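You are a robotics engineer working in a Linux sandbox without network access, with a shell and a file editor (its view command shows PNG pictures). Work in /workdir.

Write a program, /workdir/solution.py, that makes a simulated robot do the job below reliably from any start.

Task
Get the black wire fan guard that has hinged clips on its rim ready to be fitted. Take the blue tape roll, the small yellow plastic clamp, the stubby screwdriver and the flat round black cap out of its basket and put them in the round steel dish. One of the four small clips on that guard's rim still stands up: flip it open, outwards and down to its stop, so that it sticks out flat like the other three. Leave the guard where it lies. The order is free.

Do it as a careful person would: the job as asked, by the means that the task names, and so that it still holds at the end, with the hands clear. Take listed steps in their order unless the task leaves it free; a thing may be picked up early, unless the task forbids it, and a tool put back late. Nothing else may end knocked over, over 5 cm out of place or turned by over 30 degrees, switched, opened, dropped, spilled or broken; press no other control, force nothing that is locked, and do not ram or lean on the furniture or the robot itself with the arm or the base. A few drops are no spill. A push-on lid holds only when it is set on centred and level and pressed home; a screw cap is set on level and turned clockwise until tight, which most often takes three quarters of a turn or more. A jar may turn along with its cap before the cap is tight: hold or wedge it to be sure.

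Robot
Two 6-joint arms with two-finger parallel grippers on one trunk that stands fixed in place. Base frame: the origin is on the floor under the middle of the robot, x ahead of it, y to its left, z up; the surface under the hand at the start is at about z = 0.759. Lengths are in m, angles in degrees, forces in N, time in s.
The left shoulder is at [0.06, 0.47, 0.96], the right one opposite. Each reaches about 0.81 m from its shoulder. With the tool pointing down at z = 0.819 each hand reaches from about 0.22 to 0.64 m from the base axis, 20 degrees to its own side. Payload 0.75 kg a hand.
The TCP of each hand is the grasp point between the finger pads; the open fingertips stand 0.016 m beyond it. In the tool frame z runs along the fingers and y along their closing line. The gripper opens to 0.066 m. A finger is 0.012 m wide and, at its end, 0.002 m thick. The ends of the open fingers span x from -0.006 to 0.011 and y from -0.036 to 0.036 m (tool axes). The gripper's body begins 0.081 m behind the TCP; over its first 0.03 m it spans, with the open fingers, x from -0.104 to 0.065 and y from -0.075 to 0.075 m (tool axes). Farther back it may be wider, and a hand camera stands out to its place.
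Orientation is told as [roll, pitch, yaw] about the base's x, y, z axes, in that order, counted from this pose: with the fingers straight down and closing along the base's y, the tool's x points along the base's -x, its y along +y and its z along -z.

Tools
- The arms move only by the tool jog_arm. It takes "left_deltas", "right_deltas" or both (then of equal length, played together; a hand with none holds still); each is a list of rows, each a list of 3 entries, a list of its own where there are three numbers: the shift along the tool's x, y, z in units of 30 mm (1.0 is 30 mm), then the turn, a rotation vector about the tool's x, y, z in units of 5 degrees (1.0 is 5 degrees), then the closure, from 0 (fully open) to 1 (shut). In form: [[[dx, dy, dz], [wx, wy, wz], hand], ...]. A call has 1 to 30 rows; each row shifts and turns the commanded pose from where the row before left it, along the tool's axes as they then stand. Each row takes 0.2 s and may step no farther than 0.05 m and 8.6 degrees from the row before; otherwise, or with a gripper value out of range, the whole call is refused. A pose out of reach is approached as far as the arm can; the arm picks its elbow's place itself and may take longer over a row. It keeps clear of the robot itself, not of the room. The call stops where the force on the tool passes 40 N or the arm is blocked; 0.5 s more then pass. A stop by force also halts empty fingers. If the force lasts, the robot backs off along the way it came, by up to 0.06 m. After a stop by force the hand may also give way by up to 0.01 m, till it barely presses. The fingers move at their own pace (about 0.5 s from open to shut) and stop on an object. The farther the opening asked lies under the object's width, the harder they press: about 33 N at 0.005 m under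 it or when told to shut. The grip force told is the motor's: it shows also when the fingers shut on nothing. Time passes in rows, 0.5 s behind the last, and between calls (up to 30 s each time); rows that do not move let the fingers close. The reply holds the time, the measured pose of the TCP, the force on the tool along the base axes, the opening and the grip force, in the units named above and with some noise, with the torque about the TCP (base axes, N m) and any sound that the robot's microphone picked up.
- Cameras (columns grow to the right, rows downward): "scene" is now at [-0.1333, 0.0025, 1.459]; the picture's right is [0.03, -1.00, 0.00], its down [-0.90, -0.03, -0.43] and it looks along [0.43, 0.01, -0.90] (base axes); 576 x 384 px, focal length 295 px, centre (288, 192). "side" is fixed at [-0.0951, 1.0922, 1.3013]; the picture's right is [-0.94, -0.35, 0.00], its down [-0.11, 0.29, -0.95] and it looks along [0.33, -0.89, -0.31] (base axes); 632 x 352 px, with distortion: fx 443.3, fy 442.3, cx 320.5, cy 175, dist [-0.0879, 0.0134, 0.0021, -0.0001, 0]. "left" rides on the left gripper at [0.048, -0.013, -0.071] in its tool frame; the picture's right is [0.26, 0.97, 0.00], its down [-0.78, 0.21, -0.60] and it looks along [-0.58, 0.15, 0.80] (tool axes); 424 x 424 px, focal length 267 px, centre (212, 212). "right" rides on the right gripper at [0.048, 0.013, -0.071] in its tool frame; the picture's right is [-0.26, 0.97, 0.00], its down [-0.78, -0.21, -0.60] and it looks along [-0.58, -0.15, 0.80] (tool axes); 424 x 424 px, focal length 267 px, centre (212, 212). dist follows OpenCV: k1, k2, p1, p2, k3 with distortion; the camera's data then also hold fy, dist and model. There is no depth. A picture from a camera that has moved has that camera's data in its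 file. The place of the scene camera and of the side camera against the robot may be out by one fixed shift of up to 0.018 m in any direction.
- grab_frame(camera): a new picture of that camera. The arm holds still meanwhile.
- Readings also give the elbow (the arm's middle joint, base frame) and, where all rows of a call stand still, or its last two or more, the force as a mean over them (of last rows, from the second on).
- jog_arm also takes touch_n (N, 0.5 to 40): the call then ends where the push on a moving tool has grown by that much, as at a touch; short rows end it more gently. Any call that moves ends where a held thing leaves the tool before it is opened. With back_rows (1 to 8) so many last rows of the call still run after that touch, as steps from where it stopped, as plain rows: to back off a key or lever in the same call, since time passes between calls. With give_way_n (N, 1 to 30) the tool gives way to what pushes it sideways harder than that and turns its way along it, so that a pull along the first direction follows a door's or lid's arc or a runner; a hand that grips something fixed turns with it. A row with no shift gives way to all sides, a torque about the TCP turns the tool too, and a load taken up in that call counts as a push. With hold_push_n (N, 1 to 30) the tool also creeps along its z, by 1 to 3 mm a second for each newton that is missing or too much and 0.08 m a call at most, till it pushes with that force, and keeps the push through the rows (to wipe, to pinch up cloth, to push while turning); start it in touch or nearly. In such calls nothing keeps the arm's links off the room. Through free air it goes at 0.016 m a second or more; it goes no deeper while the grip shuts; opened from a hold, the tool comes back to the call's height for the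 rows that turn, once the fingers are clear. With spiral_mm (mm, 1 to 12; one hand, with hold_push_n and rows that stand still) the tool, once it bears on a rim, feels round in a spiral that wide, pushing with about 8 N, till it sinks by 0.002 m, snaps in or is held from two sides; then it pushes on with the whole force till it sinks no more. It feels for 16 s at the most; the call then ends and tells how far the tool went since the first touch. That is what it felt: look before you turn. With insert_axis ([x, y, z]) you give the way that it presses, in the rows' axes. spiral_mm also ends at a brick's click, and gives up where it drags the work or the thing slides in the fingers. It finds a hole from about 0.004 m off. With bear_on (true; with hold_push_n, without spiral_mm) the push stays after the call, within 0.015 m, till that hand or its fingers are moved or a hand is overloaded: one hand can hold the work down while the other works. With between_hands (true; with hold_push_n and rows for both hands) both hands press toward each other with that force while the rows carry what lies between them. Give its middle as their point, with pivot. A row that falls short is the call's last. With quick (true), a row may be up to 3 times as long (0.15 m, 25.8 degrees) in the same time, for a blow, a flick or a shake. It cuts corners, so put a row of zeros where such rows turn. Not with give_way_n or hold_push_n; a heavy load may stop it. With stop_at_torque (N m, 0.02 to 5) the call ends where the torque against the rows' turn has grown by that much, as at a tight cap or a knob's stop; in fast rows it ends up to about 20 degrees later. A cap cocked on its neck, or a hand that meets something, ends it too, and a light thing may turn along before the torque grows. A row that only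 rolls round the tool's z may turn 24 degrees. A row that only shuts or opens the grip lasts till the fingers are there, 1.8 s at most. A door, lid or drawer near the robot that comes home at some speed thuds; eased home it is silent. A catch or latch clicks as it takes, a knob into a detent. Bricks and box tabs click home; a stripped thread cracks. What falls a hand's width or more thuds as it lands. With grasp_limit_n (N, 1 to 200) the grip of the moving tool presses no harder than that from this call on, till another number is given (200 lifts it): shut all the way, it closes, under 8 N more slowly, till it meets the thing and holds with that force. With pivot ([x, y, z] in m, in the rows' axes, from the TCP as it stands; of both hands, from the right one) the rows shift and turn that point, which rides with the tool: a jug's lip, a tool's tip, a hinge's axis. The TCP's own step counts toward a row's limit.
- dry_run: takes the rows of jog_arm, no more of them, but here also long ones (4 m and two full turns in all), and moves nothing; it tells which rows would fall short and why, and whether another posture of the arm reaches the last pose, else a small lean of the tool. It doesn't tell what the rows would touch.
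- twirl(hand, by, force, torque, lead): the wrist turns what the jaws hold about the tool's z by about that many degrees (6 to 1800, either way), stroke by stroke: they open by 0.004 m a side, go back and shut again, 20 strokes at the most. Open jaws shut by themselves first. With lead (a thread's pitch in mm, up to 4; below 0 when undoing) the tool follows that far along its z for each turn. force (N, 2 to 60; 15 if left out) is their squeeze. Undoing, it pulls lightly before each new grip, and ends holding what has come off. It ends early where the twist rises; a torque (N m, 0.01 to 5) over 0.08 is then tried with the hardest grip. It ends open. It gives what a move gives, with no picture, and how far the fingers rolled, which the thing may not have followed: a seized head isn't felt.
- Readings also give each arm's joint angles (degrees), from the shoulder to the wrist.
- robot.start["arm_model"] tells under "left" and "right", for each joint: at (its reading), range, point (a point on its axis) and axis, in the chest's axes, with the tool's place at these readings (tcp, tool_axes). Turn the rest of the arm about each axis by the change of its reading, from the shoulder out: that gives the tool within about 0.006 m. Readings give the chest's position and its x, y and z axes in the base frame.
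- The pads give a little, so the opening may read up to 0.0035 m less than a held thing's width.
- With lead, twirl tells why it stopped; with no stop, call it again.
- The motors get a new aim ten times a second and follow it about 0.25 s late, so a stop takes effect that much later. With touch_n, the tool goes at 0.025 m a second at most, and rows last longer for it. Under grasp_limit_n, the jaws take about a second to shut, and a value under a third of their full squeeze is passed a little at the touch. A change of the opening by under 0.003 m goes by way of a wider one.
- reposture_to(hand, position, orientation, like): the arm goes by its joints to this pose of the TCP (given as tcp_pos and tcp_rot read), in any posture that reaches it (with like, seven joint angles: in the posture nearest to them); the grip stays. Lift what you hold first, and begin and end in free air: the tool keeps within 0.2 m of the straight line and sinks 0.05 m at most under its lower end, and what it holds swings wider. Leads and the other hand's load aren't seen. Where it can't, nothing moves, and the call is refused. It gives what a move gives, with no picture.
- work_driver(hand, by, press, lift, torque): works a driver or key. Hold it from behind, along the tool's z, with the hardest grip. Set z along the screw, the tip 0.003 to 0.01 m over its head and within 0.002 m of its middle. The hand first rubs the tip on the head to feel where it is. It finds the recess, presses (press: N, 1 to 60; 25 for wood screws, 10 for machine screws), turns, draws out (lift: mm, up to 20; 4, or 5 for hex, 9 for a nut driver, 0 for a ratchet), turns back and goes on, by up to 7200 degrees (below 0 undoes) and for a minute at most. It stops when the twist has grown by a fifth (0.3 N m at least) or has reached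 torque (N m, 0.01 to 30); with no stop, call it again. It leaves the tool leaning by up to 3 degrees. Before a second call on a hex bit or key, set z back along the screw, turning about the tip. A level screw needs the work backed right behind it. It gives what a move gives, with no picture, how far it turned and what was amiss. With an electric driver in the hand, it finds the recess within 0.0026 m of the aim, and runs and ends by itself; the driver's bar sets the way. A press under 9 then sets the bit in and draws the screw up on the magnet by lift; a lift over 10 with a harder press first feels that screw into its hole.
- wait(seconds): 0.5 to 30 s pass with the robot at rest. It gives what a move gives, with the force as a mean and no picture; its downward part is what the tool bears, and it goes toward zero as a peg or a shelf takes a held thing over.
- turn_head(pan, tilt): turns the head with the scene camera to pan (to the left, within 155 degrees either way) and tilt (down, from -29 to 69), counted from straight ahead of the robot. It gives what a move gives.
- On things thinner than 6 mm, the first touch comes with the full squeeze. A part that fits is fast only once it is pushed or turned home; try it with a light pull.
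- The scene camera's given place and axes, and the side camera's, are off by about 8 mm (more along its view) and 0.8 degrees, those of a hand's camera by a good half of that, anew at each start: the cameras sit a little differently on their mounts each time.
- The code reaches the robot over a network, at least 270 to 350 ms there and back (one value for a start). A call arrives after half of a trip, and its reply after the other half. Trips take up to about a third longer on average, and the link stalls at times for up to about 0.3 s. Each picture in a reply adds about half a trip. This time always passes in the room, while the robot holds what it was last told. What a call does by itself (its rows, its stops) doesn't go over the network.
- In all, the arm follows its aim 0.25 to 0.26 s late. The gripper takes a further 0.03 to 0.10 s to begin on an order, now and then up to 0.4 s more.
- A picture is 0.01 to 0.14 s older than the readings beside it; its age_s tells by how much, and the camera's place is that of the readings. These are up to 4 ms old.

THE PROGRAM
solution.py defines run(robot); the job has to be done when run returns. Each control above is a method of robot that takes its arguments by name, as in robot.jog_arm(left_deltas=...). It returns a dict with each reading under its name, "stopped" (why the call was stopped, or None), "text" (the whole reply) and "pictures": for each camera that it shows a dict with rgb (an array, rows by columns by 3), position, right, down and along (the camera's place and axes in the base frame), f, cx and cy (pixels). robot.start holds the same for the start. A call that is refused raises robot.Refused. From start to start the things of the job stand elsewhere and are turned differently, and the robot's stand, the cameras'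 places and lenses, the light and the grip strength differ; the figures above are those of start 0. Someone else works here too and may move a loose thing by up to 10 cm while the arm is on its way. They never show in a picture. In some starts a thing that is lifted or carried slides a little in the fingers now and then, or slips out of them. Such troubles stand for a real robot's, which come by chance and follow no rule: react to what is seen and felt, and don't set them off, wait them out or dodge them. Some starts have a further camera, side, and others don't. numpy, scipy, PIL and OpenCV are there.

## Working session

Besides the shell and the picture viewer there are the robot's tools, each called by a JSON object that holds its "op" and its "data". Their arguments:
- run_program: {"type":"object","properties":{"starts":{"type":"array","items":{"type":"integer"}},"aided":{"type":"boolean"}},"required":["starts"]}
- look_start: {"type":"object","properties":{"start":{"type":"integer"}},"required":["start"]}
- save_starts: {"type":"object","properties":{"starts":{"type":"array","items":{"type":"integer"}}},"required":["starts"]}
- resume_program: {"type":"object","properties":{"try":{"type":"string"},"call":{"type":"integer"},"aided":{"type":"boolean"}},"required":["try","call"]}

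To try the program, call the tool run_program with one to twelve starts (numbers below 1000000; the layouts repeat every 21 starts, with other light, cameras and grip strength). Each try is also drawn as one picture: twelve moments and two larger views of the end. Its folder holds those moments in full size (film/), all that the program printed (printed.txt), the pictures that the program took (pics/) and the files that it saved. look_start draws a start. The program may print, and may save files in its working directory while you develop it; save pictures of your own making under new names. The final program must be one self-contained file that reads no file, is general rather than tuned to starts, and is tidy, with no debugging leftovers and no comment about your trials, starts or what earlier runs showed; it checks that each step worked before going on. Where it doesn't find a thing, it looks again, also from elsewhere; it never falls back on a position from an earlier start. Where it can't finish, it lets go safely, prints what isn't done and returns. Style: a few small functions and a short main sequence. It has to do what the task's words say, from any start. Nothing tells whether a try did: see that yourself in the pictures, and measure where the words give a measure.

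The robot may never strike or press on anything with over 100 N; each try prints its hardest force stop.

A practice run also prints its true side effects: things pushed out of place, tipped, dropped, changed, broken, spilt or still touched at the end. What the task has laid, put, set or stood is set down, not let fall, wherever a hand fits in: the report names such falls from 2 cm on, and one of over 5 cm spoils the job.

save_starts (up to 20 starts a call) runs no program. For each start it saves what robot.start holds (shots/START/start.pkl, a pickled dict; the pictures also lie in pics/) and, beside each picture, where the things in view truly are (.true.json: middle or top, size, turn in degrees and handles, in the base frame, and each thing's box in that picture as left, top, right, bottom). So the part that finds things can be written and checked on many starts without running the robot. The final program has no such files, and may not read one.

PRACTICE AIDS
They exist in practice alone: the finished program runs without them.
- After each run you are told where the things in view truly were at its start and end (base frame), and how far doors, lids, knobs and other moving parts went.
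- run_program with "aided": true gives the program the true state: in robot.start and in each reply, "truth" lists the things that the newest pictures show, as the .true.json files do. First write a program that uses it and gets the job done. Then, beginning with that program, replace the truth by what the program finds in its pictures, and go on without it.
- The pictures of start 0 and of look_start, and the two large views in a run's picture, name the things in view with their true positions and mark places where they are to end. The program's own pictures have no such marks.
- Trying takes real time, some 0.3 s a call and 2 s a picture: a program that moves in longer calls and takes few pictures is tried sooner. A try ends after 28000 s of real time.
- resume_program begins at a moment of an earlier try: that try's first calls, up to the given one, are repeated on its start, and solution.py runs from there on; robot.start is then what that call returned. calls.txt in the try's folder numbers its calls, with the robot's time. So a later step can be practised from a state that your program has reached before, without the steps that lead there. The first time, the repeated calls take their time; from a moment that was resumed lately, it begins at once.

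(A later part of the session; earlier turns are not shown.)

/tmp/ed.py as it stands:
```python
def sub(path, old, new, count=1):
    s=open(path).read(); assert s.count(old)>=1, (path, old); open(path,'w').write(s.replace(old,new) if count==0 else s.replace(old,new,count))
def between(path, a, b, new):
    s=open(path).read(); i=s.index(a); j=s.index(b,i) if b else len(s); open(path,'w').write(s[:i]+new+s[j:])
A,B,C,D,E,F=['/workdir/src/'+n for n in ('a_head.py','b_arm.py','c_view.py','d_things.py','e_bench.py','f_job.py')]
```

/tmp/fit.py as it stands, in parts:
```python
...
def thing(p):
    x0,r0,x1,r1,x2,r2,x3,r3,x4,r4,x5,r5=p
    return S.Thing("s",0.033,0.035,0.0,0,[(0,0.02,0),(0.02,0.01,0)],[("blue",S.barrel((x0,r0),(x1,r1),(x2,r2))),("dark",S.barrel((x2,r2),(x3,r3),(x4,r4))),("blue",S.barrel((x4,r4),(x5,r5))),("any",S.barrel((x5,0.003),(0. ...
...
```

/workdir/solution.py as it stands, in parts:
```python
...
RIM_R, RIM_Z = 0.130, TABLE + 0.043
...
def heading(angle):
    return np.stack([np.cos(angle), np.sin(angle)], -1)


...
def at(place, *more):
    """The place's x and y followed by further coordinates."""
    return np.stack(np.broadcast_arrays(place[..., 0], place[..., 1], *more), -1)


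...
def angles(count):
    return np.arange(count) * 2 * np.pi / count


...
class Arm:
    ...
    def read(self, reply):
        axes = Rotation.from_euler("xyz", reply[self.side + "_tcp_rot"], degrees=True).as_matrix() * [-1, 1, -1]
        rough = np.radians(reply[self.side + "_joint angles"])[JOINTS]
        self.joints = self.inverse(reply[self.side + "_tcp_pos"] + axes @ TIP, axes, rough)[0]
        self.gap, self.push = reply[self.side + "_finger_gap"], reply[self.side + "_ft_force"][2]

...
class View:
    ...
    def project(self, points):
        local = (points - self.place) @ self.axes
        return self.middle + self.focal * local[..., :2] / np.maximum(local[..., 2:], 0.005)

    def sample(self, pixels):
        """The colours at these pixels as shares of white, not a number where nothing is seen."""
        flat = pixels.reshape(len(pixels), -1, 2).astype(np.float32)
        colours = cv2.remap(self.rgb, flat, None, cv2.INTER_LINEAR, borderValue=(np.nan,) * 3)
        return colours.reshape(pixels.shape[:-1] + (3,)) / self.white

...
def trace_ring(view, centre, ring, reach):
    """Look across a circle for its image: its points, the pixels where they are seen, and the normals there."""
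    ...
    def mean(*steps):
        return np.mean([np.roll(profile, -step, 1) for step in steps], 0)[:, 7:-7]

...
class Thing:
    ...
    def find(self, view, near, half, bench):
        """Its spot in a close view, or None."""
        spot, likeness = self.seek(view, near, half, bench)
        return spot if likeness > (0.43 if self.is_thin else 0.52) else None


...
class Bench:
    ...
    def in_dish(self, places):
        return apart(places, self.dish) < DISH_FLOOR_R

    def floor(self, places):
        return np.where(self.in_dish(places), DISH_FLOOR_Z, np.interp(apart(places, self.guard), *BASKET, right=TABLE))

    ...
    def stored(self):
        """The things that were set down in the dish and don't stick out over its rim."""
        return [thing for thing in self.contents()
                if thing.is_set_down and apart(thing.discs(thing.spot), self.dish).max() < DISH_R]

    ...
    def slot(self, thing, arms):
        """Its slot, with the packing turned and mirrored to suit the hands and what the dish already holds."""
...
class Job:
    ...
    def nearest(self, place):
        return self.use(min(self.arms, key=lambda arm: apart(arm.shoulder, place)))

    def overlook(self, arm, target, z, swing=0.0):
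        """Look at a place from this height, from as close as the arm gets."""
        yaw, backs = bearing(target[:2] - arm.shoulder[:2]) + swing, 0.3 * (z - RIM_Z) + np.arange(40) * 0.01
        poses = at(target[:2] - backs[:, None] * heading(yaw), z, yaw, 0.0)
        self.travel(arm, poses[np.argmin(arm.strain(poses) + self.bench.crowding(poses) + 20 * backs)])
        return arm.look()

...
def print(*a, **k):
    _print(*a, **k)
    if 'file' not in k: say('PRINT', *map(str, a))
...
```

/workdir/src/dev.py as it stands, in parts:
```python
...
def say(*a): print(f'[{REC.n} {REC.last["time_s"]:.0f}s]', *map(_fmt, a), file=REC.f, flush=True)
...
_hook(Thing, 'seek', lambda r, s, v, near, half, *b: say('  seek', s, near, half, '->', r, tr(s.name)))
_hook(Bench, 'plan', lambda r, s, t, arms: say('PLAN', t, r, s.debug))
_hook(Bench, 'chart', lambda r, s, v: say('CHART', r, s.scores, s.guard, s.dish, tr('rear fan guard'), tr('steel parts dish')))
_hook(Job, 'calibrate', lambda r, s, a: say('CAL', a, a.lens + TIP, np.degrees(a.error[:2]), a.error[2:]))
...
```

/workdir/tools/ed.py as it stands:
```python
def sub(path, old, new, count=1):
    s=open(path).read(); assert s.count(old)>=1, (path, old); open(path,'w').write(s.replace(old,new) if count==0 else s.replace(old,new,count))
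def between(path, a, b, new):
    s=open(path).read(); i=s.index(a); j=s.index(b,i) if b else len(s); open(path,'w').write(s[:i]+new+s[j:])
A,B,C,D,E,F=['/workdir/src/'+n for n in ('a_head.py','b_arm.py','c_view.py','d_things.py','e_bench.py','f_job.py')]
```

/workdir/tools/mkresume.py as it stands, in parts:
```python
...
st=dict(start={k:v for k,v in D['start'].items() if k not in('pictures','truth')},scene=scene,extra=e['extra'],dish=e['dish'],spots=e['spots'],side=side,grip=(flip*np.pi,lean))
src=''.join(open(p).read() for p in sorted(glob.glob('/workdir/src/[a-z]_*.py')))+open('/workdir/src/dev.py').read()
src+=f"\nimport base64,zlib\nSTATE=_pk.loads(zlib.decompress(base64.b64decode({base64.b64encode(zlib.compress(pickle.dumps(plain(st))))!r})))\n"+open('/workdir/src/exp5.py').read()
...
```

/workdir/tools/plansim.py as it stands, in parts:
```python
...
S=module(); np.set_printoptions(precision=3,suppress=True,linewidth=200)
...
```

```bash
cd /workdir && cat src/c_view.py src/d_things.py
```

```text
# ---------------------------------------------------------------- pictures

class View:
    """A picture and its camera's pose; that of a hand's camera follows the arm's calibration."""

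    def __init__(self, picture, arm=None):
        self.rgb = self.whole = picture["rgb"].astype(np.float32)
        paleness = self.rgb.min(2)
        self.white = self.rgb[paleness >= np.percentile(paleness, 85)].mean(0)
        self.focal, self.middle = picture["f"], np.array([picture["cx"], picture["cy"]]) - 0.5
        self.place = np.array(picture["position"])
        self.axes = np.transpose([picture["right"], picture["down"], picture["along"]])
        if arm:
            self.arm, self.joints, self.gap = arm, arm.joints, arm.gap
            self.hide_fingers()

    def aim(self, error):
        self.tip, self.tool, _ = self.arm.forward(self.joints, error)
        self.place, self.axes = self.tip + self.tool @ self.arm.lens, self.tool @ self.arm.lens_axes

    def hide_fingers(self):
        self.aim(self.arm.error)
        fingers = [self.tip + finger_shape(side, self.gap) @ self.tool.T for side in (1, -1)]
        mask = self.cover(np.vstack(pair) for sections in fingers for pair in zip(sections, sections[1:]))
        self.rgb = np.where(ndimage.maximum_filter(mask, 7)[..., None], np.nan, self.whole)

    def cover(self, bodies):
        """The pixels that convex bodies cover, each given by its corners."""
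        mask = np.zeros(self.whole.shape[:2], np.uint8)
        for corners in bodies:
            cv2.fillConvexPoly(mask, cv2.convexHull((16 * self.project(corners)).round().astype(np.int32)), 1, shift=4)
        return mask > 0

    def project(self, points):
        local = (points - self.place) @ self.axes
        return self.middle + self.focal * local[..., :2] / np.maximum(local[..., 2:], 0.005)

    def sample(self, pixels):
        """The colours at these pixels as shares of white, not a number where nothing is seen."""
        flat = pixels.reshape(len(pixels), -1, 2).astype(np.float32)
        colours = cv2.remap(self.rgb, flat, None, cv2.INTER_LINEAR, borderValue=(np.nan,) * 3)
        return colours.reshape(pixels.shape[:-1] + (3,)) / self.white

    def plan(self, centre, z, half, cell):
        """The level plane at this height as seen from above: the cells' places and colours."""
        places = centre[:2] + grid(half, cell)
        return places, self.sample(self.project(at(places, z)))


def shade(colours):
    return np.log(colours.mean(-1) + 0.05)


def ramp(value, low, high):
    return np.clip((value - low) / (high - low), 0, 1)


def correlate(feature, pattern):
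    return cv2.filter2D(np.nan_to_num(feature).astype(np.float32), -1, pattern.astype(np.float32),
                        borderType=cv2.BORDER_CONSTANT)


def peak(places, score, allowed):
    """The best allowed place and its score."""
    score = np.where(allowed, score, -1)
    return places[np.unravel_index(score.argmax(), score.shape)], float(score.max())


def band(offsets, radius, width):
    return np.exp(-((np.linalg.norm(offsets, axis=-1) - radius) / width) ** 2)


def calibrate_lens(arm, views):
    """Find where the camera sits from the outline of the open fingertips."""
    image = np.sqrt(cv2.GaussianBlur(np.mean([view.whole for view in views], (0, 3)), (0, 0), 1.0))
    outline = np.array([[0.0093, 0.0423, -0.02], [0.0048, 0.0345, 0], [0.0048, 0.033, 0],
                        [-0.0048, 0.033, 0], [-0.0085, 0.033, -0.02]])
    share = np.linspace(0.1, 0.9, 8)[:, None, None]
    for half, cell in ((0.015, 0.0012), (0.0016, 0.0004), (0.0004, 0.0002)):
        line = grid(half, cell)[:, 0, 0]
        trials = arm.lens + np.stack(np.meshgrid(line, line, line), -1).reshape(-1, 3)
        contrast = 0
        for side in (1, -1):
            local = (outline[:, None] * [1, side, 1] - trials) @ arm.lens_axes
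            pixels = views[0].middle + views[0].focal * local[..., :2] / local[..., 2:]
            for first in (0, 2, 3):
                edge = pixels[first + 1] - pixels[first]
                outward = edge[:, ::-1] * [-side, side] / np.linalg.norm(edge, axis=1, keepdims=True)
                for way in (1, -1):
                    spots = pixels[first] + share * edge + 1.5 * way * outward
                    contrast += way * ndimage.map_coordinates(image, spots.T[::-1], order=1).sum(1)
        arm.lens = trials[np.argmax(contrast)]
    for view in views:
        view.hide_fingers()


def trace_ring(view, centre, ring, reach):
    """Look across a circle for its image: its points, the pixels where they are seen, and the normals there."""
    radius, z, width, is_wire = ring
    count = int(40 + 900 * radius)
    points = at(centre + radius * heading(angles(count)), z)
    pixels = view.project(points)
    along = np.roll(pixels, -1, 0) - np.roll(pixels, 1, 0)
    along /= np.linalg.norm(along, axis=1, keepdims=True) + 1e-9
    normal = along[:, ::-1] * [-1, 1]
    scale = view.focal / np.maximum((points - view.place) @ view.axes[:, 2], 0.03)
    offsets = np.arange(-int(6 * reach / width) - 8, int(6 * reach / width) + 9) * width / 6
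    sideways = np.linspace(-0.002, 0.002, 7)[:, None] * along[:, None, None]
    spots = offsets[:, None, None] * normal[:, None, None] + sideways
    profile = view.sample(pixels[:, None, None] + scale[:, None, None, None] * spots).mean(2)
    profile = shade(profile) if is_wire else 3 * np.sqrt(profile.mean(-1))

    def mean(*steps):
        return np.mean([np.roll(profile, -step, 1) for step in steps], 0)[:, 7:-7]

    if is_wire:
        response = np.minimum(mean(-7, -6, -5), mean(5, 6, 7)) - mean(-2, -1, 0, 1, 2)
    else:
        response = mean(-1, -2, -3) - mean(1, 2, 3)
    offsets, best = offsets[7:-7], np.nan_to_num(response).argmax(1)
    height = response[np.arange(count), best]
    near = np.abs(np.arange(len(offsets)) - best[:, None]) <= 4
    weights = np.where(near, np.maximum(response - 0.6 * height[:, None], 0), 0)
    found = (height > 0.1) & np.isfinite(weights).all(1) & (best > 0) & (best < len(offsets) - 1)
    offset = (weights[found] * offsets).sum(1) / weights[found].sum(1)
    return points[found], pixels[found] + (offset * scale[found])[:, None] * normal[found], normal[found]


def fit_rings(views, centre, before, doubt):
    """The arm's error that lays the guard's rings on their images, and how many points agree."""
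    def misses(trial):
        parts = []
        for view, (points, pixels, normals) in zip(views, traces):
            view.aim(trial)
            parts.append(((view.project(points) - pixels) * normals).sum(1) / max(0.6, 200 * reach))
        miss = np.concatenate(parts)
        return np.r_[(trial - before) / doubt, np.sign(miss) * np.sqrt(np.log1p(miss ** 2))]

    error = before
    for reach, rings in ((0.012, RINGS[:1]), (0.006, RINGS[:1]), (0.006, RINGS), (0.003, RINGS), (0.002, RINGS)):
        traces = []
        for view in views:
            view.aim(error)
            traces.append([np.concatenate(part) for part in zip(*(trace_ring(view, centre, ring, reach) for ring in rings))])
        error = least_squares(misses, error, x_scale=[0.005, 0.005, 0.001, 0.001, 0.001], max_nfev=20).x
    return error, int((np.abs(misses(error)[len(error):]) < 1).sum())


def calibrate_wrist(views, guard):
    """The arm's error, and how many points agree: the wrist offsets that make the rim roundest are refined."""
    guesses = []
    for offsets in grid(0.18, 0.06).reshape(-1, 2):
        for view in views:
            view.aim(np.r_[offsets, 0, 0, 0])
        places, scores = zip(*(spot_guard(view, guard, 0.1) for view in views))
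        guesses.append((sum(scores), np.r_[offsets, guard - places[np.argmax(scores)], 0]))
    fits = []
    for _, error in sorted(guesses, key=lambda guess: guess[0])[-3:]:
        for _ in range(2):
            error, agree = fit_rings(views, guard, error, [0.03, 0.03, 0.05, 0.05, 0.005])
        fits.append((error, agree))
    return max(fits, key=lambda fit: fit[1])


def spot_guard(view, near, half):
    """The guard's rim is a thin dark circle."""
    places, colours = view.plan(near, RIM_Z, half + 0.15, 0.002)
    level = shade(colours)
    wire = cv2.morphologyEx(np.nan_to_num(level, nan=-3.0), cv2.MORPH_BLACKHAT, np.ones((7, 7), np.uint8))
    rim, outer, inner = (band(grid(0.15, 0.002), RIM_R + more, 0.003) for more in (0, 0.012, -0.012))
    score = correlate(np.minimum(wire, 1.2) * np.isfinite(level), (rim - (outer + inner) / 2) / rim.sum())
    return peak(places, score, apart(places, near) < half)


def spot_dish(view, near, half, cell):
    """The dish's rim and floor are circles of edges that face its centre; the score is per length in sight."""
    offsets, score = grid(0.085, cell), 0
    for radius, z, weight in ((DISH_R, DISH_Z, 0.6), (DISH_FLOOR_R, DISH_FLOOR_Z, 0.4)):
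        places, colours = view.plan(near, z, half + 0.085, cell)
        down, across = np.gradient(cv2.GaussianBlur(shade(colours), (5, 5), 0.8))
        edges = np.nan_to_num(down + 1j * across) ** 2
        edges /= np.abs(edges) + 0.03 ** 2
        ring = band(offsets, radius, 0.001 + cell)
        spokes = ring * np.exp(2j * bearing(offsets))
        seen = np.maximum(correlate(np.isfinite(down + across), ring), 0.3 * ring.sum())
        score += weight * (correlate(edges.real, spokes.real) + correlate(edges.imag, spokes.imag)) / seen
    return peak(places, score, apart(places, near) < half)


def find_clips(view, centre):
    """The clips' angles, from the uneven spacing of what sticks out of the rim; the least flat one comes first."""
    radii = RIM_R + np.linspace(0.012, 0.026, 6)
    level = view.sample(view.project(at(centre + radii[:, None] * heading(angles(360))[:, None], RIM_Z - 0.006))).mean(-1)
    beside = np.minimum(np.roll(level, 7, 0), np.roll(level, -7, 0))
    marks = np.nan_to_num(((beside - level) / (beside + level + 0.05)).mean(1))
    marks = ndimage.maximum_filter1d(ndimage.uniform_filter1d(marks, 3, mode="wrap"), 3, mode="wrap").clip(0)
    clips = (CLIPS + np.argmax(sum(np.roll(marks, -offset) ** 0.5 for offset in np.r_[CLIPS, PINS]))) % 360
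    return np.radians(clips[np.argsort(marks[clips])])


def measure_clip(view, centre, near):
    """The angle of the clip near an angle, its swing from upright, and how well its outline fits what is dark."""
    def outline(angle, swing):
        outward, up, along = np.moveaxis(CLIP @ turn(UP, swing), -1, 0)[..., None]
        places = centre + (RIM_R + outward) * heading(angle) + along * heading(angle + np.pi / 2)
        return view.cover(at(places, RIM_Z + up[..., 0])) & outside

    level = np.nan_to_num(shade(view.rgb / view.white), nan=-3.0)
    dark = 2 * ramp(cv2.morphologyEx(level, cv2.MORPH_BLACKHAT, np.ones((25, 25), np.uint8)), 0.3, 1.1) - 1
    outside = ~view.cover([at(centre + (RIM_R + 0.0035) * heading(near + np.linspace(-0.7, 0.7, 40)), RIM_Z)])
    best = np.array([near, 0.85])
    for halves in ([0.18, 0.9], [0.025, 0.2]):
        trials = best + grid(1, 0.1).reshape(-1, 2) * halves
        best = max(trials, key=lambda trial: dark[outline(*trial)].sum())
    return *best, dark[outline(*best)].sum() / max(outline(*best).sum(), 50)
# ---------------------------------------------------------------- the things

def drum(radius, *heights):
    return np.vstack([at(radius * heading(angles(24)), z) for z in heights])


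def barrel(*sections):
    """Points on the screwdriver, which lies along x, from sections of (x, radius)."""
    return np.vstack([np.roll(drum(radius, x), 1, 1) for x, radius in sections]) + 0.0165 * UP


def colour_maps(colours, cell):
    """How blue, yellow, dark and black each cell is; thin wires and glints don't count."""
    red, green, blue = np.moveaxis(np.nan_to_num(colours, nan=0.45), -1, 0)
    warm, bright = np.minimum(red, green), np.max([red, green, blue], 0)
    solid = cv2.medianBlur(np.uint8(200 * bright.clip(0, 1)), 2 * round(0.002 / cell) + 1) / 200
    return {"blue": ramp((blue - red) / (blue + red + 0.15), 0.1, 0.24),
            "yellow": ramp((warm - blue) / (warm + blue + 0.15), 0.15, 0.35),
            "dark": ramp(solid, 0.5, 0.3), "black": ramp(solid, 0.36, 0.16)}


class Thing:
    """A thing to move: how wide it is where it is held, and how far beside its middle that is; its slot in the
    dish; its outline as discs of (x, radius, height of the underside); and its convex parts by colour."""

    def __init__(self, name, height, width, beside, slot, discs, parts):
        self.name, self.height, self.width, self.beside, self.slot, self.parts = name, height, width, beside, slot, parts
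        self.along, self.radii, self.under = np.transpose(discs)
        self.is_round, self.is_thin = len(discs) == 1, height < 0.01
        self.length = np.max(np.abs(self.along) + self.radii)
        self.hang = self.length + beside  # how far it hangs down if it swivels at the fingertips
        self.carry_z = RIM_Z + 0.015 + self.hang
        self.spot, self.is_set_down, self.failures = None, False, 0

    def discs(self, spots):
        return spots[..., None, :2] + self.along[:, None] * heading(spots[..., 2:])

    def turns(self, spots):
        """The spots with all the yaws that come to the same."""
        return at(spots[..., None, :], spots[..., 2:] + angles(24 if self.is_round else 1))

    def patterns(self, eye, yaw, cell):
        """The look on the plane of its top from an eye at this offset, as weights for each colour."""
        size = round((self.length + 0.025) / cell)
        labels = np.zeros((2 * size + 1,) * 2, np.uint8)
        parts = [(label, points @ turn(UP, yaw).T - self.height * UP) for label, (_, points) in enumerate(self.parts)]
        for label, points in sorted(parts, key=lambda part: part[1].mean(0) @ eye):
            flat = eye[:2] + (points - eye)[:, :2] * eye[2] / (eye - points)[:, 2:]
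            corners = (16 * (flat[:, ::-1] / cell + size)).round().astype(np.int32)
            cv2.fillConvexPoly(labels, cv2.convexHull(corners), label + 1, shift=4)
        colours = np.array([""] + [colour for colour, _ in self.parts])[labels]
        near = (ndimage.distance_transform_edt(labels == 0) * cell < 0.006) & (colours != "any")
        own = {colour: colours == colour for colour, _ in self.parts if colour not in ("any", "pale")}
        return {colour: cells / max(cells.sum(), 1) - (near & ~cells) / (near & ~cells).sum() for colour, cells in own.items()}

    def match(self, view, near, half, yaws, cell, bench):
        z = bench.floor(near) + self.height
        places, colours = view.plan(near, z, half + self.length + 0.015, cell)
        maps, allowed = colour_maps(colours, cell), (apart(places, near) < half) & bench.has_room(self, places)
        trials = []
        for yaw in near[2] + (np.zeros(1) if self.is_round else yaws):
            patterns = self.patterns(view.place - at(near, z), yaw, cell)
            fits = [correlate(maps[key], patterns[key]).clip(0) for key in patterns]
            place, score = peak(places, np.prod(fits, 0) ** (1 / len(fits)), allowed)
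            trials.append((at(place, yaw), score - 0.005 * abs(wrap(yaw - near[2]))))
        return max(trials, key=lambda trial: trial[1])

    def seek(self, view, near, half, bench):
        """Its most likely spot in a view, within half of a spot near by, and the likeness there."""
        spot, likeness = self.match(view, near, half, angles(24), 0.002, bench)
        if likeness < 0.25:
            return spot, likeness
        return self.match(view, spot, 0.01, np.linspace(-0.2, 0.2, 9), 0.0008, bench)

    def find(self, view, near, half, bench):
        """Its spot in a close view, or None."""
        spot, likeness = self.seek(view, near, half, bench)
        return spot if likeness > (0.43 if self.is_thin else 0.52) else None


def make_things():
    """The things in the order in which they go into the dish."""
    box = np.array([[x, y, z] for x in (-0.0135, 0.0135) for y in (-0.007, 0.007) for z in (0, 0.005)])
    return [Thing("black cap", 0.008, 0.049, 0.0, (-0.025, -0.0194, 0.0), [(0, 0.025, 0)],
                  [("black", drum(0.0245, 0, 0.008)), ("any", drum(0.0175, 0.0085))]),
            Thing("yellow clamp", 0.007, 0.014, 0.0, (0.03, 0.0297, 1.6), [(-0.007, 0.009, 0), (0.007, 0.009, 0)],
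                  [("yellow", box)]),
            Thing("stubby screwdriver", 0.033, 0.035, 0.0, (-0.016, 0.029, 0.0),
                  [(-0.012, 0.018, 0), (-0.001, 0.017, 0), (0.013, 0.012, 0), (0.038, 0.004, 0.013), (0.063, 0.004, 0.013)],
                  [("blue", barrel((-0.0265, 0.007), (-0.0245, 0.0125), (-0.019, 0.0175))),
                   ("dark", barrel((-0.019, 0.0175), (0.002, 0.016), (0.013, 0.01))),
                   ("blue", barrel((0.013, 0.01), (0.0205, 0.011))), ("any", barrel((0.0205, 0.003), (0.067, 0.003)))]),
            Thing("tape roll", 0.019, 0.014, 0.0237, (0.0134, -0.0217, 0.0), [(0, 0.031, 0)],
                  [("blue", drum(0.031, 0, 0.019)), ("pale", drum(0.019, 0.019))])]
```

```bash
cd /workdir && cat src/e_bench.py; cat build.sh; grep -n "debug\|scores" -r tools/*.py | head
```

```text
# ---------------------------------------------------------------- the map, and plans on it

class Bench:
    """Where the guard, the dish and the things are, and where the bench is bare or cluttered."""

    def __init__(self):
        self.things = make_things()
        self.guard = self.dish = self.clips = self.corner = self.to_edge = self.to_clutter = self.worktop = None
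        self.chance = np.random.default_rng(0)

    def chart(self, view):
        """Make the map from the head camera's view; tells whether it shows the guard and the dish."""
        ahead = np.array([0.35, 0.0])
        guard = spot_guard(view, ahead, 0.5)[0]
        eye, trials = view.place, []
        for share in np.linspace(0.95, 1.05, 11):  # the rim's size tells the camera's distance
            view.place = at(guard, RIM_Z) + share * (eye - at(guard, RIM_Z))
            trials.append((*spot_guard(view, guard, 0.02), view.place))
        guard, guard_score, view.place = max(trials, key=lambda trial: trial[1])
        dish, dish_score = spot_dish(view, ahead, 0.6, 0.002)
        self.scores = guard_score, dish_score
        if guard_score < 0.15 or dish_score < 0.33 or apart(guard, dish) < RIM_R + DISH_R:
            return False
        places, colours = view.plan(guard, TABLE, 0.8, 0.005)
        bare = (colours.min(-1) > 0.7) & (np.ptp(colours, axis=-1) < 0.15)
        at_rims = places + (RIM_Z - TABLE) / (view.place[2] - TABLE) * (view.place[:2] - places)
        hidden = np.any([(apart(where, guard) < RIM_R + 0.006) | (apart(where, dish) < DISH_R + 0.006)
                         for where in (places, at_rims)], 0)
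        labels = ndimage.label(ndimage.binary_closing(bare | hidden))[0]
        bare = labels == labels[len(labels) // 2, len(labels) // 2]
        past_edge = np.logical_or.accumulate(bare)
        labels = ndimage.label(ndimage.binary_opening(~bare & past_edge, iterations=2))[0]
        clutter = (labels > 0) & (np.bincount(labels.ravel())[labels] > 400)
        clutter = ndimage.binary_dilation(clutter, np.ones((1, 3)), 0, hidden)  # it goes on sideways where hidden
        self.guard, self.dish, self.clips, self.corner = guard, dish, find_clips(view, guard), places[0, 0]
        self.worktop = ndimage.maximum_filter1d(past_edge, 21) & ~clutter
        self.to_edge = ndimage.distance_transform_edt(bare & ~clutter, 0.005)
        self.to_clutter = ndimage.distance_transform_edt(~clutter, 0.005) - ndimage.distance_transform_edt(clutter, 0.005)
        return True

    def look_up(self, distances, places):
        cells = ((places[..., :2] - self.corner) / 0.005).round().astype(int).clip(0, len(distances) - 1)
        return distances[cells[..., 0], cells[..., 1]]

    def open_space(self, places):
        return self.look_up(self.to_clutter, places)

    def has_room(self, thing, places):
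        """Whether a thing can be at these places: on the bench, and not inside a tall thing."""
        room = self.look_up(self.worktop, places)
        for other in self.things:
            if other is not thing and other.spot is not None and not other.is_thin:
                for centre, radius in zip(other.discs(other.spot), other.radii):
                    room = room & ((apart(places, centre) > radius) | self.in_dish(places))
        return room

    def in_dish(self, places):
        return apart(places, self.dish) < DISH_FLOOR_R

    def floor(self, places):
        return np.where(self.in_dish(places), DISH_FLOOR_Z, np.interp(apart(places, self.guard), *BASKET, right=TABLE))

    def move_dish(self, dish):
        for thing in self.contents():
            thing.spot = thing.spot + at(dish - self.dish, 0.0)
        self.dish = dish

    def contents(self):
        return [thing for thing in self.things if thing.spot is not None and self.in_dish(thing.spot)]

    def stored(self):
        """The things that were set down in the dish and don't stick out over its rim."""
        return [thing for thing in self.contents()
                if thing.is_set_down and apart(thing.discs(thing.spot), self.dish).max() < DISH_R]

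    def missing(self):
        return [thing for thing in self.things if thing.spot is None]

    def neighbours(self, thing):
        """The other things and their spots. In the dish, a tall thing may come to lie partly on a thin one."""
        return {other: other.spot for other in self.things if other is not thing and other.spot is not None
                and not (other.is_thin and not thing.is_thin and self.in_dish(other.spot))}

    def tightness(self, points, radii, places, neighbours):
        """A cost for coming down at these places with discs that end close to the guard, the dish or a thing."""
        gaps = np.inf
        for centre, inner, bottom, flare, outer, top in (
                (self.guard, 0.105, TABLE, 0.5, RIM_R + 0.034, RIM_Z + 0.003),
                (self.dish, DISH_FLOOR_R, DISH_FLOOR_Z, 0.27, DISH_R + 0.009, DISH_Z)):
            radius, inside = apart(points, centre), apart(places, centre)[..., None] < inner + 0.01
            gap = np.where(inside, inner + flare * (points[..., 2] - bottom) - radius, radius - outer)
            gaps = np.minimum(gaps, np.maximum(gap - radii, 2 * (points[..., 2] - top)))
        for thing, spots in neighbours.items():
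            above = points[..., 2] - self.floor(spots)[..., None] - thing.height
            for centres, radius in zip(np.moveaxis(thing.discs(spots), -2, 0), thing.radii):
                gaps = np.minimum(gaps, np.maximum(apart(points, centres[..., None, :]) - radius - radii, 2 * above))
        return shortfall(gaps.min(-1), 0.002, 0.0015)

    def crowding(self, poses):
        """A cost for bringing the gripper's body over clutter, which may be tall."""
        return shortfall(self.open_space(carried(poses, BODY)).min(-1), 0.022, 0.005)

    def hold(self, thing, spots, flip, lean):
        """The poses in which the hand holds a thing at these spots."""
        place = spots[..., :2] + thing.beside * heading(spots[..., 2] + np.pi / 2)
        return at(place, self.floor(place) + 0.005 * np.sin(lean) + 0.004 * (not thing.is_thin), spots[..., 2] + flip, lean)

    def efforts(self, thing, spots, arms, neighbours):
        """For each arm and grip, what it costs to hold a thing at these spots."""
        hands = [np.vstack([finger_shape(side, thing.width + play)[:3].reshape(-1, 3) for side in (1, -1)] + [CAMERA])
                 for play in (LET_GO, APPROACH)]
        hand, costs = np.where(self.in_dish(spots)[..., None, None], *hands), {}
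        for grip in GRIPS:
            poses = self.hold(thing, spots, *grip)
            cost = self.tightness(carried(poses, hand), 0, spots, neighbours) + self.crowding(poses)
            costs.update({(arm, grip): cost + arm.strain(raised(poses, thing.carry_z)) for arm in arms})
        return costs

    def slot(self, thing, arms):
        """Its slot, with the packing turned and mirrored to suit the hands and what the dish already holds."""
        turns, mirrors, cost, slots = np.tile(angles(24), 2), np.repeat([1, -1], 24), 0, {}
        for other in self.things:
            x, y, yaw = other.slot
            slots[other] = at(self.dish + x * heading(turns) + y * heading(turns + mirrors * np.pi / 2), turns + mirrors * yaw)
            if other in self.stored():
                cost += 600 * (apart(other.discs(slots[other]).mean(-2), other.discs(other.spot).mean(-2)))
            else:
                earlier = {one: slots[one][:, None] for one in slots if one is not other and one.is_thin <= other.is_thin}
                cost += np.min(list(self.efforts(other, other.turns(slots[other]), arms, earlier).values()), (0, 2))
        return slots[thing][cost.argmin()]

    def free_spots(self, thing, slot):
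        """Spots in the dish and spots on the way there, by place and yaw, and what each costs."""
        middle = (self.guard + self.dish) / 2
        inside, outside = slot[:2] + grid(0.024, 0.003).reshape(-1, 2), middle + grid(0.2, 0.0125).reshape(-1, 2)
        spots = at(np.vstack([inside[self.in_dish(inside)], outside[~self.in_dish(outside)]])[:, None], slot[2] + angles(24))
        discs, in_dish = at(thing.discs(spots), self.floor(spots)[..., None] + thing.under), self.in_dish(spots)
        astray = apart(thing.discs(spots).mean(-2), thing.discs(slot).mean(-2))
        to_edge = (self.look_up(self.to_edge, discs) - thing.radii).min(-1)
        by_way = 5 + 5 * apart(spots, middle) + 3 * (self.floor(spots) > TABLE) + shortfall(to_edge, 0.02, 0.004)
        cost = self.tightness(discs, thing.radii + 0.006 * ~in_dish[..., None], spots, self.neighbours(thing))
        cost += np.where(in_dish, (astray / 0.004) ** 2, by_way)
        keep = cost.min(1) < np.where(in_dish[:, 0], cost[in_dish].min(), 0) + 20
        return spots[keep], cost[keep]

    def clear_spot(self, thing, arm, grip):
        """A spot on the bare bench, well away from its edge, for what this arm holds."""
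        spots, cost = self.free_spots(thing, at(self.dish, 0.0))
        cost += self.efforts(thing, spots, [arm], self.neighbours(thing))[arm, grip]
        cost += shortfall(self.look_up(self.to_edge, thing.discs(spots)).min(-1), 0.04, 0.01)
        return spots.reshape(-1, 3)[np.where(self.floor(spots) > TABLE, np.inf, cost).argmin()]

    def plan(self, thing, arms):
        """The first leg of the cheapest way to the dish: the arm, its grip, and the spots to take from and put at."""
        spots, cost = self.free_spots(thing, self.slot(thing, arms))
        starts, in_dish = thing.turns(thing.spot), self.in_dish(spots)
        takes, puts = (self.efforts(thing, where, arms, self.neighbours(thing)) for where in (starts, spots))
        takes = {key: take + thing.failures * self.chance.random(len(take)) for key, take in takes.items()}  # vary retries
        onward = np.min([put + (cost + put)[in_dish].min() for put in puts.values()], 0)
        cost += np.where(in_dish, 0, onward.min(1, keepdims=True) if thing.is_round else onward)
        key = min(puts, key=lambda key: takes[key].min() + (cost + puts[key]).min())
        self.debug = takes[key].min(), (cost + puts[key]).min(), puts[key].ravel()[(cost + puts[key]).argmin()]
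        return *key, starts[takes[key].argmin()], spots.reshape(-1, 3)[(cost + puts[key]).argmin()]


def shortfall(value, wanted, scale):
    """A cost that is about 3 at the wanted value and grows evenly below it."""
    return 4 * np.logaddexp(0, (wanted - value) / scale)


#!/bin/bash
cd /workdir; cat src/[a-z]_*.py > solution.py; [ "$1" = final ] || cat src/dev.py >> solution.py; python3 -c "import ast;ast.parse(open('solution.py').read())"; wc -l solution.py
tools/plansim.py:10:    print(s,ok,np.round(B.scores,2),g0,d0,((B.guard-g0)*1e3).round(),((B.dish-d0-B.guard+g0)*1e3).round(),round(time.time()-t0,1))
tools/plansim.py:27:            print('   ',t.name[-6:],arm.side[0],'lean',grip[1],'yaw',np.degrees(S.wrap(np.array([pa[3],pb[3]]))).round(),'dish' if B.in_dish(b) else b[:2],'cost',np.round(B.debug,1),'gap',round(gap*1e3,1),'body',round(B.open_space(S.carried(pb,S.BODY)).min(),3),'elbow',el,round(time.time()-t0,1))
```

```bash
cd /workdir && cp -r src old/src_020 && python3 - <<'E'
exec(open('/workdir/tools/ed.py').read())
sub(E,"        self.scores = guard_score, dish_score\n","")
sub(E,"        self.debug = takes[key].min(), (cost + puts[key]).min(), puts[key].ravel()[(cost + puts[key]).argmin()]\n","")
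sub('/workdir/src/dev.py',"say('PLAN', t, r, s.debug)","say('PLAN', t, r)")
sub('/workdir/src/dev.py',"say('CHART', r, s.scores, s.guard","say('CHART', r, s.guard")
E
./build.sh final; awk 'length>120{print FILENAME": "FNR": "length": "$0}' solution.py; ./build.sh
```

```text
1039 solution.py
solution.py: 41: 124: CLIP = np.array([[[outward, up, along] for outward in (0.0042, back) for up in (foot, 0.023) for along in (-0.0022, 0.0022)]
solution.py: 42: 122:                  for back, foot in ((0.0055, 0.0), (0.0075, 0.0195))])  # a standing clip's blade and knob, from its hinge
solution.py: 394: 125:             traces.append([np.concatenate(part) for part in zip(*(trace_ring(view, centre, ring, reach) for ring in rings))])
solution.py: 443: 122:     level = view.sample(view.project(at(centre + radii[:, None] * heading(angles(360))[:, None], RIM_Z - 0.006))).mean(-1)
solution.py: 492: 121:         self.name, self.height, self.width, self.beside, self.slot, self.parts = name, height, width, beside, slot, parts
solution.py: 519: 127:         return {colour: cells / max(cells.sum(), 1) - (near & ~cells) / (near & ~cells).sum() for colour, cells in own.items()}
solution.py: 554: 124:                   [(-0.012, 0.018, 0), (-0.001, 0.017, 0), (0.013, 0.012, 0), (0.038, 0.004, 0.013), (0.063, 0.004, 0.013)],
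solution.py: 598: 122:         self.to_clutter = ndimage.distance_transform_edt(~clutter, 0.005) - ndimage.distance_transform_edt(clutter, 0.005)
solution.py: 666: 124:         return at(place, self.floor(place) + 0.005 * np.sin(lean) + 0.004 * (not thing.is_thin), spots[..., 2] + flip, lean)
solution.py: 684: 127:             slots[other] = at(self.dish + x * heading(turns) + y * heading(turns + mirrors * np.pi / 2), turns + mirrors * yaw)
solution.py: 688: 122:                 earlier = {one: slots[one][:, None] for one in slots if one is not other and one.is_thin <= other.is_thin}
solution.py: 696: 125:         spots = at(np.vstack([inside[self.in_dish(inside)], outside[~self.in_dish(outside)]])[:, None], slot[2] + angles(24))
solution.py: 718: 123:         takes = {key: take + thing.failures * self.chance.random(len(take)) for key, take in takes.items()}  # vary retries
solution.py: 795: 122:         views = [self.overlook(arm, guard, z - 0.04 * far, swing / (1 + far)) for z, swing in ((0.96, -0.5), (0.94, 0.5))]
solution.py: 854: 122:                     thing.spot = thing.find(self.overlook(self.nearest(spot), spot, self.level + 0.02), spot, 0.05, bench)
solution.py: 1000: 123:         waiting = [thing for thing in bench.things if thing not in bench.stored() + bench.missing() and thing.failures < 8]
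solution.py: 1012: 127:         left = [f"the {thing.name} is not laid in the dish" for thing in self.bench.things if thing not in self.bench.stored()]
1106 solution.py
```

```bash
cd /workdir && python3 - <<'E'
exec(open('/workdir/tools/ed.py').read())
sub(A,'''CLIP = np.array([[[outward, up, along] for outward in (0.0042, back) for up in (foot, 0.023) for along in (-0.0022, 0.0022)]
                 for back, foot in ((0.0055, 0.0), (0.0075, 0.0195))])  # a standing clip's blade and knob, from its hinge
''','''CLIP = np.array([list(product((0.0042, back), (foot, 0.023), (-0.0022, 0.0022)))  # outward, up, along from the hinge
                 for back, foot in ((0.0055, 0.0), (0.0075, 0.0195))])  # corners of a standing clip's blade and knob
''')
sub(C,'''            traces.append([np.concatenate(part) for part in zip(*(trace_ring(view, centre, ring, reach) for ring in rings))])
''','''            traced = [trace_ring(view, centre, ring, reach) for ring in rings]
            traces.append([np.concatenate(part) for part in zip(*traced)])
''')
sub(C,'''    radii = RIM_R + np.linspace(0.012, 0.026, 6)
    level = view.sample(view.project(at(centre + radii[:, None] * heading(angles(360))[:, None], RIM_Z - 0.006))).mean(-1)
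''','''    places = centre + (RIM_R + np.linspace(0.012, 0.026, 6))[:, None] * heading(angles(360))[:, None]
    level = view.sample(view.project(at(places, RIM_Z - 0.006))).mean(-1)
''')
sub(D,'''        self.name, self.height, self.width, self.beside, self.slot, self.parts = name, height, width, beside, slot, parts
''','''        self.name, self.height, self.width, self.beside = name, height, width, beside
        self.slot, self.parts = slot, parts
''')
sub(D,'''        return {colour: cells / max(cells.sum(), 1) - (near & ~cells) / (near & ~cells).sum() for colour, cells in own.items()}
''','''        return {colour: cells / max(cells.sum(), 1) - (near & ~cells) / (near & ~cells).sum()
                for colour, cells in own.items()}
''')
sub(D,'''                  [(-0.012, 0.018, 0), (-0.001, 0.017, 0), (0.013, 0.012, 0), (0.038, 0.004, 0.013), (0.063, 0.004, 0.013)],
''','''                  [(-0.012, 0.018, 0), (-0.001, 0.017, 0), (0.013, 0.012, 0),
                   (0.038, 0.004, 0.013), (0.063, 0.004, 0.013)],
''')
sub(E,'''        self.to_clutter = ndimage.distance_transform_edt(~clutter, 0.005) - ndimage.distance_transform_edt(clutter, 0.005)
''','''        self.to_clutter = 0.005 * (ndimage.distance_transform_edt(~clutter) - ndimage.distance_transform_edt(clutter))
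''')
sub(E,'''        return at(place, self.floor(place) + 0.005 * np.sin(lean) + 0.004 * (not thing.is_thin), spots[..., 2] + flip, lean)
''','''        z = self.floor(place) + 0.005 * np.sin(lean) + 0.004 * (not thing.is_thin)
        return at(place, z, spots[..., 2] + flip, lean)
''')
sub(E,'''            slots[other] = at(self.dish + x * heading(turns) + y * heading(turns + mirrors * np.pi / 2), turns + mirrors * yaw)
''','''            places = self.dish + x * heading(turns) + y * heading(turns + mirrors * np.pi / 2)
            slots[other] = at(places, turns + mirrors * yaw)
''')
sub(E,'''                earlier = {one: slots[one][:, None] for one in slots if one is not other and one.is_thin <= other.is_thin}
''','''                earlier = {one: slots[one][:, None] for one in list(slots)[:-1] if one.is_thin <= other.is_thin}
''')
sub(E,'''        spots = at(np.vstack([inside[self.in_dish(inside)], outside[~self.in_dish(outside)]])[:, None], slot[2] + angles(24))
''','''        places = np.vstack([inside[self.in_dish(inside)], outside[~self.in_dish(outside)]])
        spots = at(places[:, None], slot[2] + angles(24))
''')
sub(E,'''        takes = {key: take + thing.failures * self.chance.random(len(take)) for key, take in takes.items()}  # vary retries
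''','''        for take in takes.values():  # a retry may then be done in another way
            take += thing.failures * self.chance.random(len(take))
''')
sub(F,'''        views = [self.overlook(arm, guard, z - 0.04 * far, swing / (1 + far)) for z, swing in ((0.96, -0.5), (0.94, 0.5))]
''','''        views = [self.overlook(arm, guard, z - 0.04 * far, swing / (1 + far))
                 for z, swing in ((0.96, -0.5), (0.94, 0.5))]
''')
sub(F,'''                    thing.spot = thing.find(self.overlook(self.nearest(spot), spot, self.level + 0.02), spot, 0.05, bench)
''','''                    close_view = self.overlook(self.nearest(spot), spot, self.level + 0.02)
                    thing.spot = thing.find(close_view, spot, 0.05, bench)
''')
sub(F,'''        waiting = [thing for thing in bench.things if thing not in bench.stored() + bench.missing() and thing.failures < 8]
''','''        waiting = [thing for thing in bench.unstored() if thing.spot is not None and thing.failures < 8]
''')
sub(F,'''        left = [f"the {thing.name} is not laid in the dish" for thing in self.bench.things if thing not in self.bench.stored()]
''','''        left = [f"the {thing.name} is not laid in the dish" for thing in self.bench.unstored()]
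''')
sub(E,'''    def missing(self):''','''    def unstored(self):
        return [thing for thing in self.things if thing not in self.stored()]

    def missing(self):''')
E
./build.sh final; awk 'length>120{print FILENAME": "FNR": "length": "$0}' solution.py
python3 - <<'E'
import numpy as np
from itertools import product
a=np.array([[[outward, up, along] for outward in (0.0042, back) for up in (foot, 0.023) for along in (-0.0022, 0.0022)]
                 for back, foot in ((0.0055, 0.0), (0.0075, 0.0195))])
import sys; sys.path.insert(0,'/workdir')
import solution as S
print(np.abs(a-S.CLIP).max())
E
python3 -m pyflakes solution.py 2>/dev/null; cat tools/plansim.py; ./build.sh
```

```text
1052 solution.py
0.0
import sys,time; sys.path.insert(0,'/workdir/tools')
from replay import *
from common import *
S=module(); np.set_printoptions(precision=3,suppress=True,linewidth=200)
NAMES=dict(zip(("stubby screwdriver","black cap","tape roll","yellow clamp"),('stubby screwdriver','base cap','insulating tape','plain yoke clamp')))
ims=[];lab=[]
for s in map(int,sys.argv[2:]):
    st=load(s); T=truth(s); v=S.View(st['pictures']['scene']); B=S.Bench(); t0=time.time(); ok=B.chart(v)
    g0=np.array(T['rear fan guard']['centre'][:2]); d0=np.array(T['steel parts dish']['centre'][:2])
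    print(s,ok,np.round(B.scores,2),g0,d0,((B.guard-g0)*1e3).round(),((B.dish-d0-B.guard+g0)*1e3).round(),round(time.time()-t0,1))
    if sys.argv[1]=='chart': continue
    arms=[S.Arm(Fake(st),k) for k in ('left','right')]
    for a in arms: a.error[2:4]=B.guard-g0
    for t in B.things:
        k=T[NAMES[t.name]]; y=np.radians(k['yaw']); t.spot=np.r_[np.array(k['centre'][:2])+B.guard-g0-(0.0165*S.heading(y) if 'screw' in t.name else 0),y]
    mid=(B.guard+B.dish)/2+[0,-0.02]; c=0.0011
    p,col=v.plan(mid,S.TABLE,0.24,c); im=np.nan_to_num(col*200).clip(0,255).astype(np.uint8).copy()
    im[np.abs(B.open_space(p))<0.006]=(255,0,0); im[np.abs(B.look_up(B.to_edge,p)-0.005)<0.002]=(0,160,0)
    px=lambda q: tuple(int(x) for x in ((q[:2]-p[0,0])/c)[::-1])
    cv2.circle(im,px(B.dish),int(S.DISH_FLOOR_R/c),(255,255,255),1)
    for t in B.things:
        for leg in range(3):
            t0=time.time(); arm,grip,a,b=B.plan(t,arms); t.spot=b
            pa,pb=B.hold(t,a,*grip),B.hold(t,b,*grip)
            el=[int(np.degrees(arm.inverse(q[:3]+[0,0,0.07],S.attitude(*q[3:]),arm.joints,arm.error)[0][2])) for q in (pa,pb)]
            gap=0.002-0.0015*np.log(np.expm1(B.tightness(S.at(t.discs(b),B.floor(b)+t.under),t.radii,b,B.neighbours(t))/4))
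            print('   ',t.name[-6:],arm.side[0],'lean',grip[1],'yaw',np.degrees(S.wrap(np.array([pa[3],pb[3]]))).round(),'dish' if B.in_dish(b) else b[:2],'cost',np.round(B.debug,1),'gap',round(gap*1e3,1),'body',round(B.open_space(S.carried(pb,S.BODY)).min(),3),'elbow',el,round(time.time()-t0,1))
            colr=(255,0,255) if arm.side=='left' else (0,255,255)
            for q,r in zip(t.discs(b),t.radii): cv2.circle(im,px(q),int(r/c),colr,1)
            f=S.carried(pb,np.array([[0,-t.width/2-0.006,0],[0,t.width/2+0.006,0]])); cv2.line(im,px(f[0]),px(f[1]),(255,255,0),1)
            if B.in_dish(b): break
    ims.append(im[::-1,::-1]); lab.append(s)
if ims: sheet(ims,4,'/tmp/a.png',lab)
1119 solution.py
```

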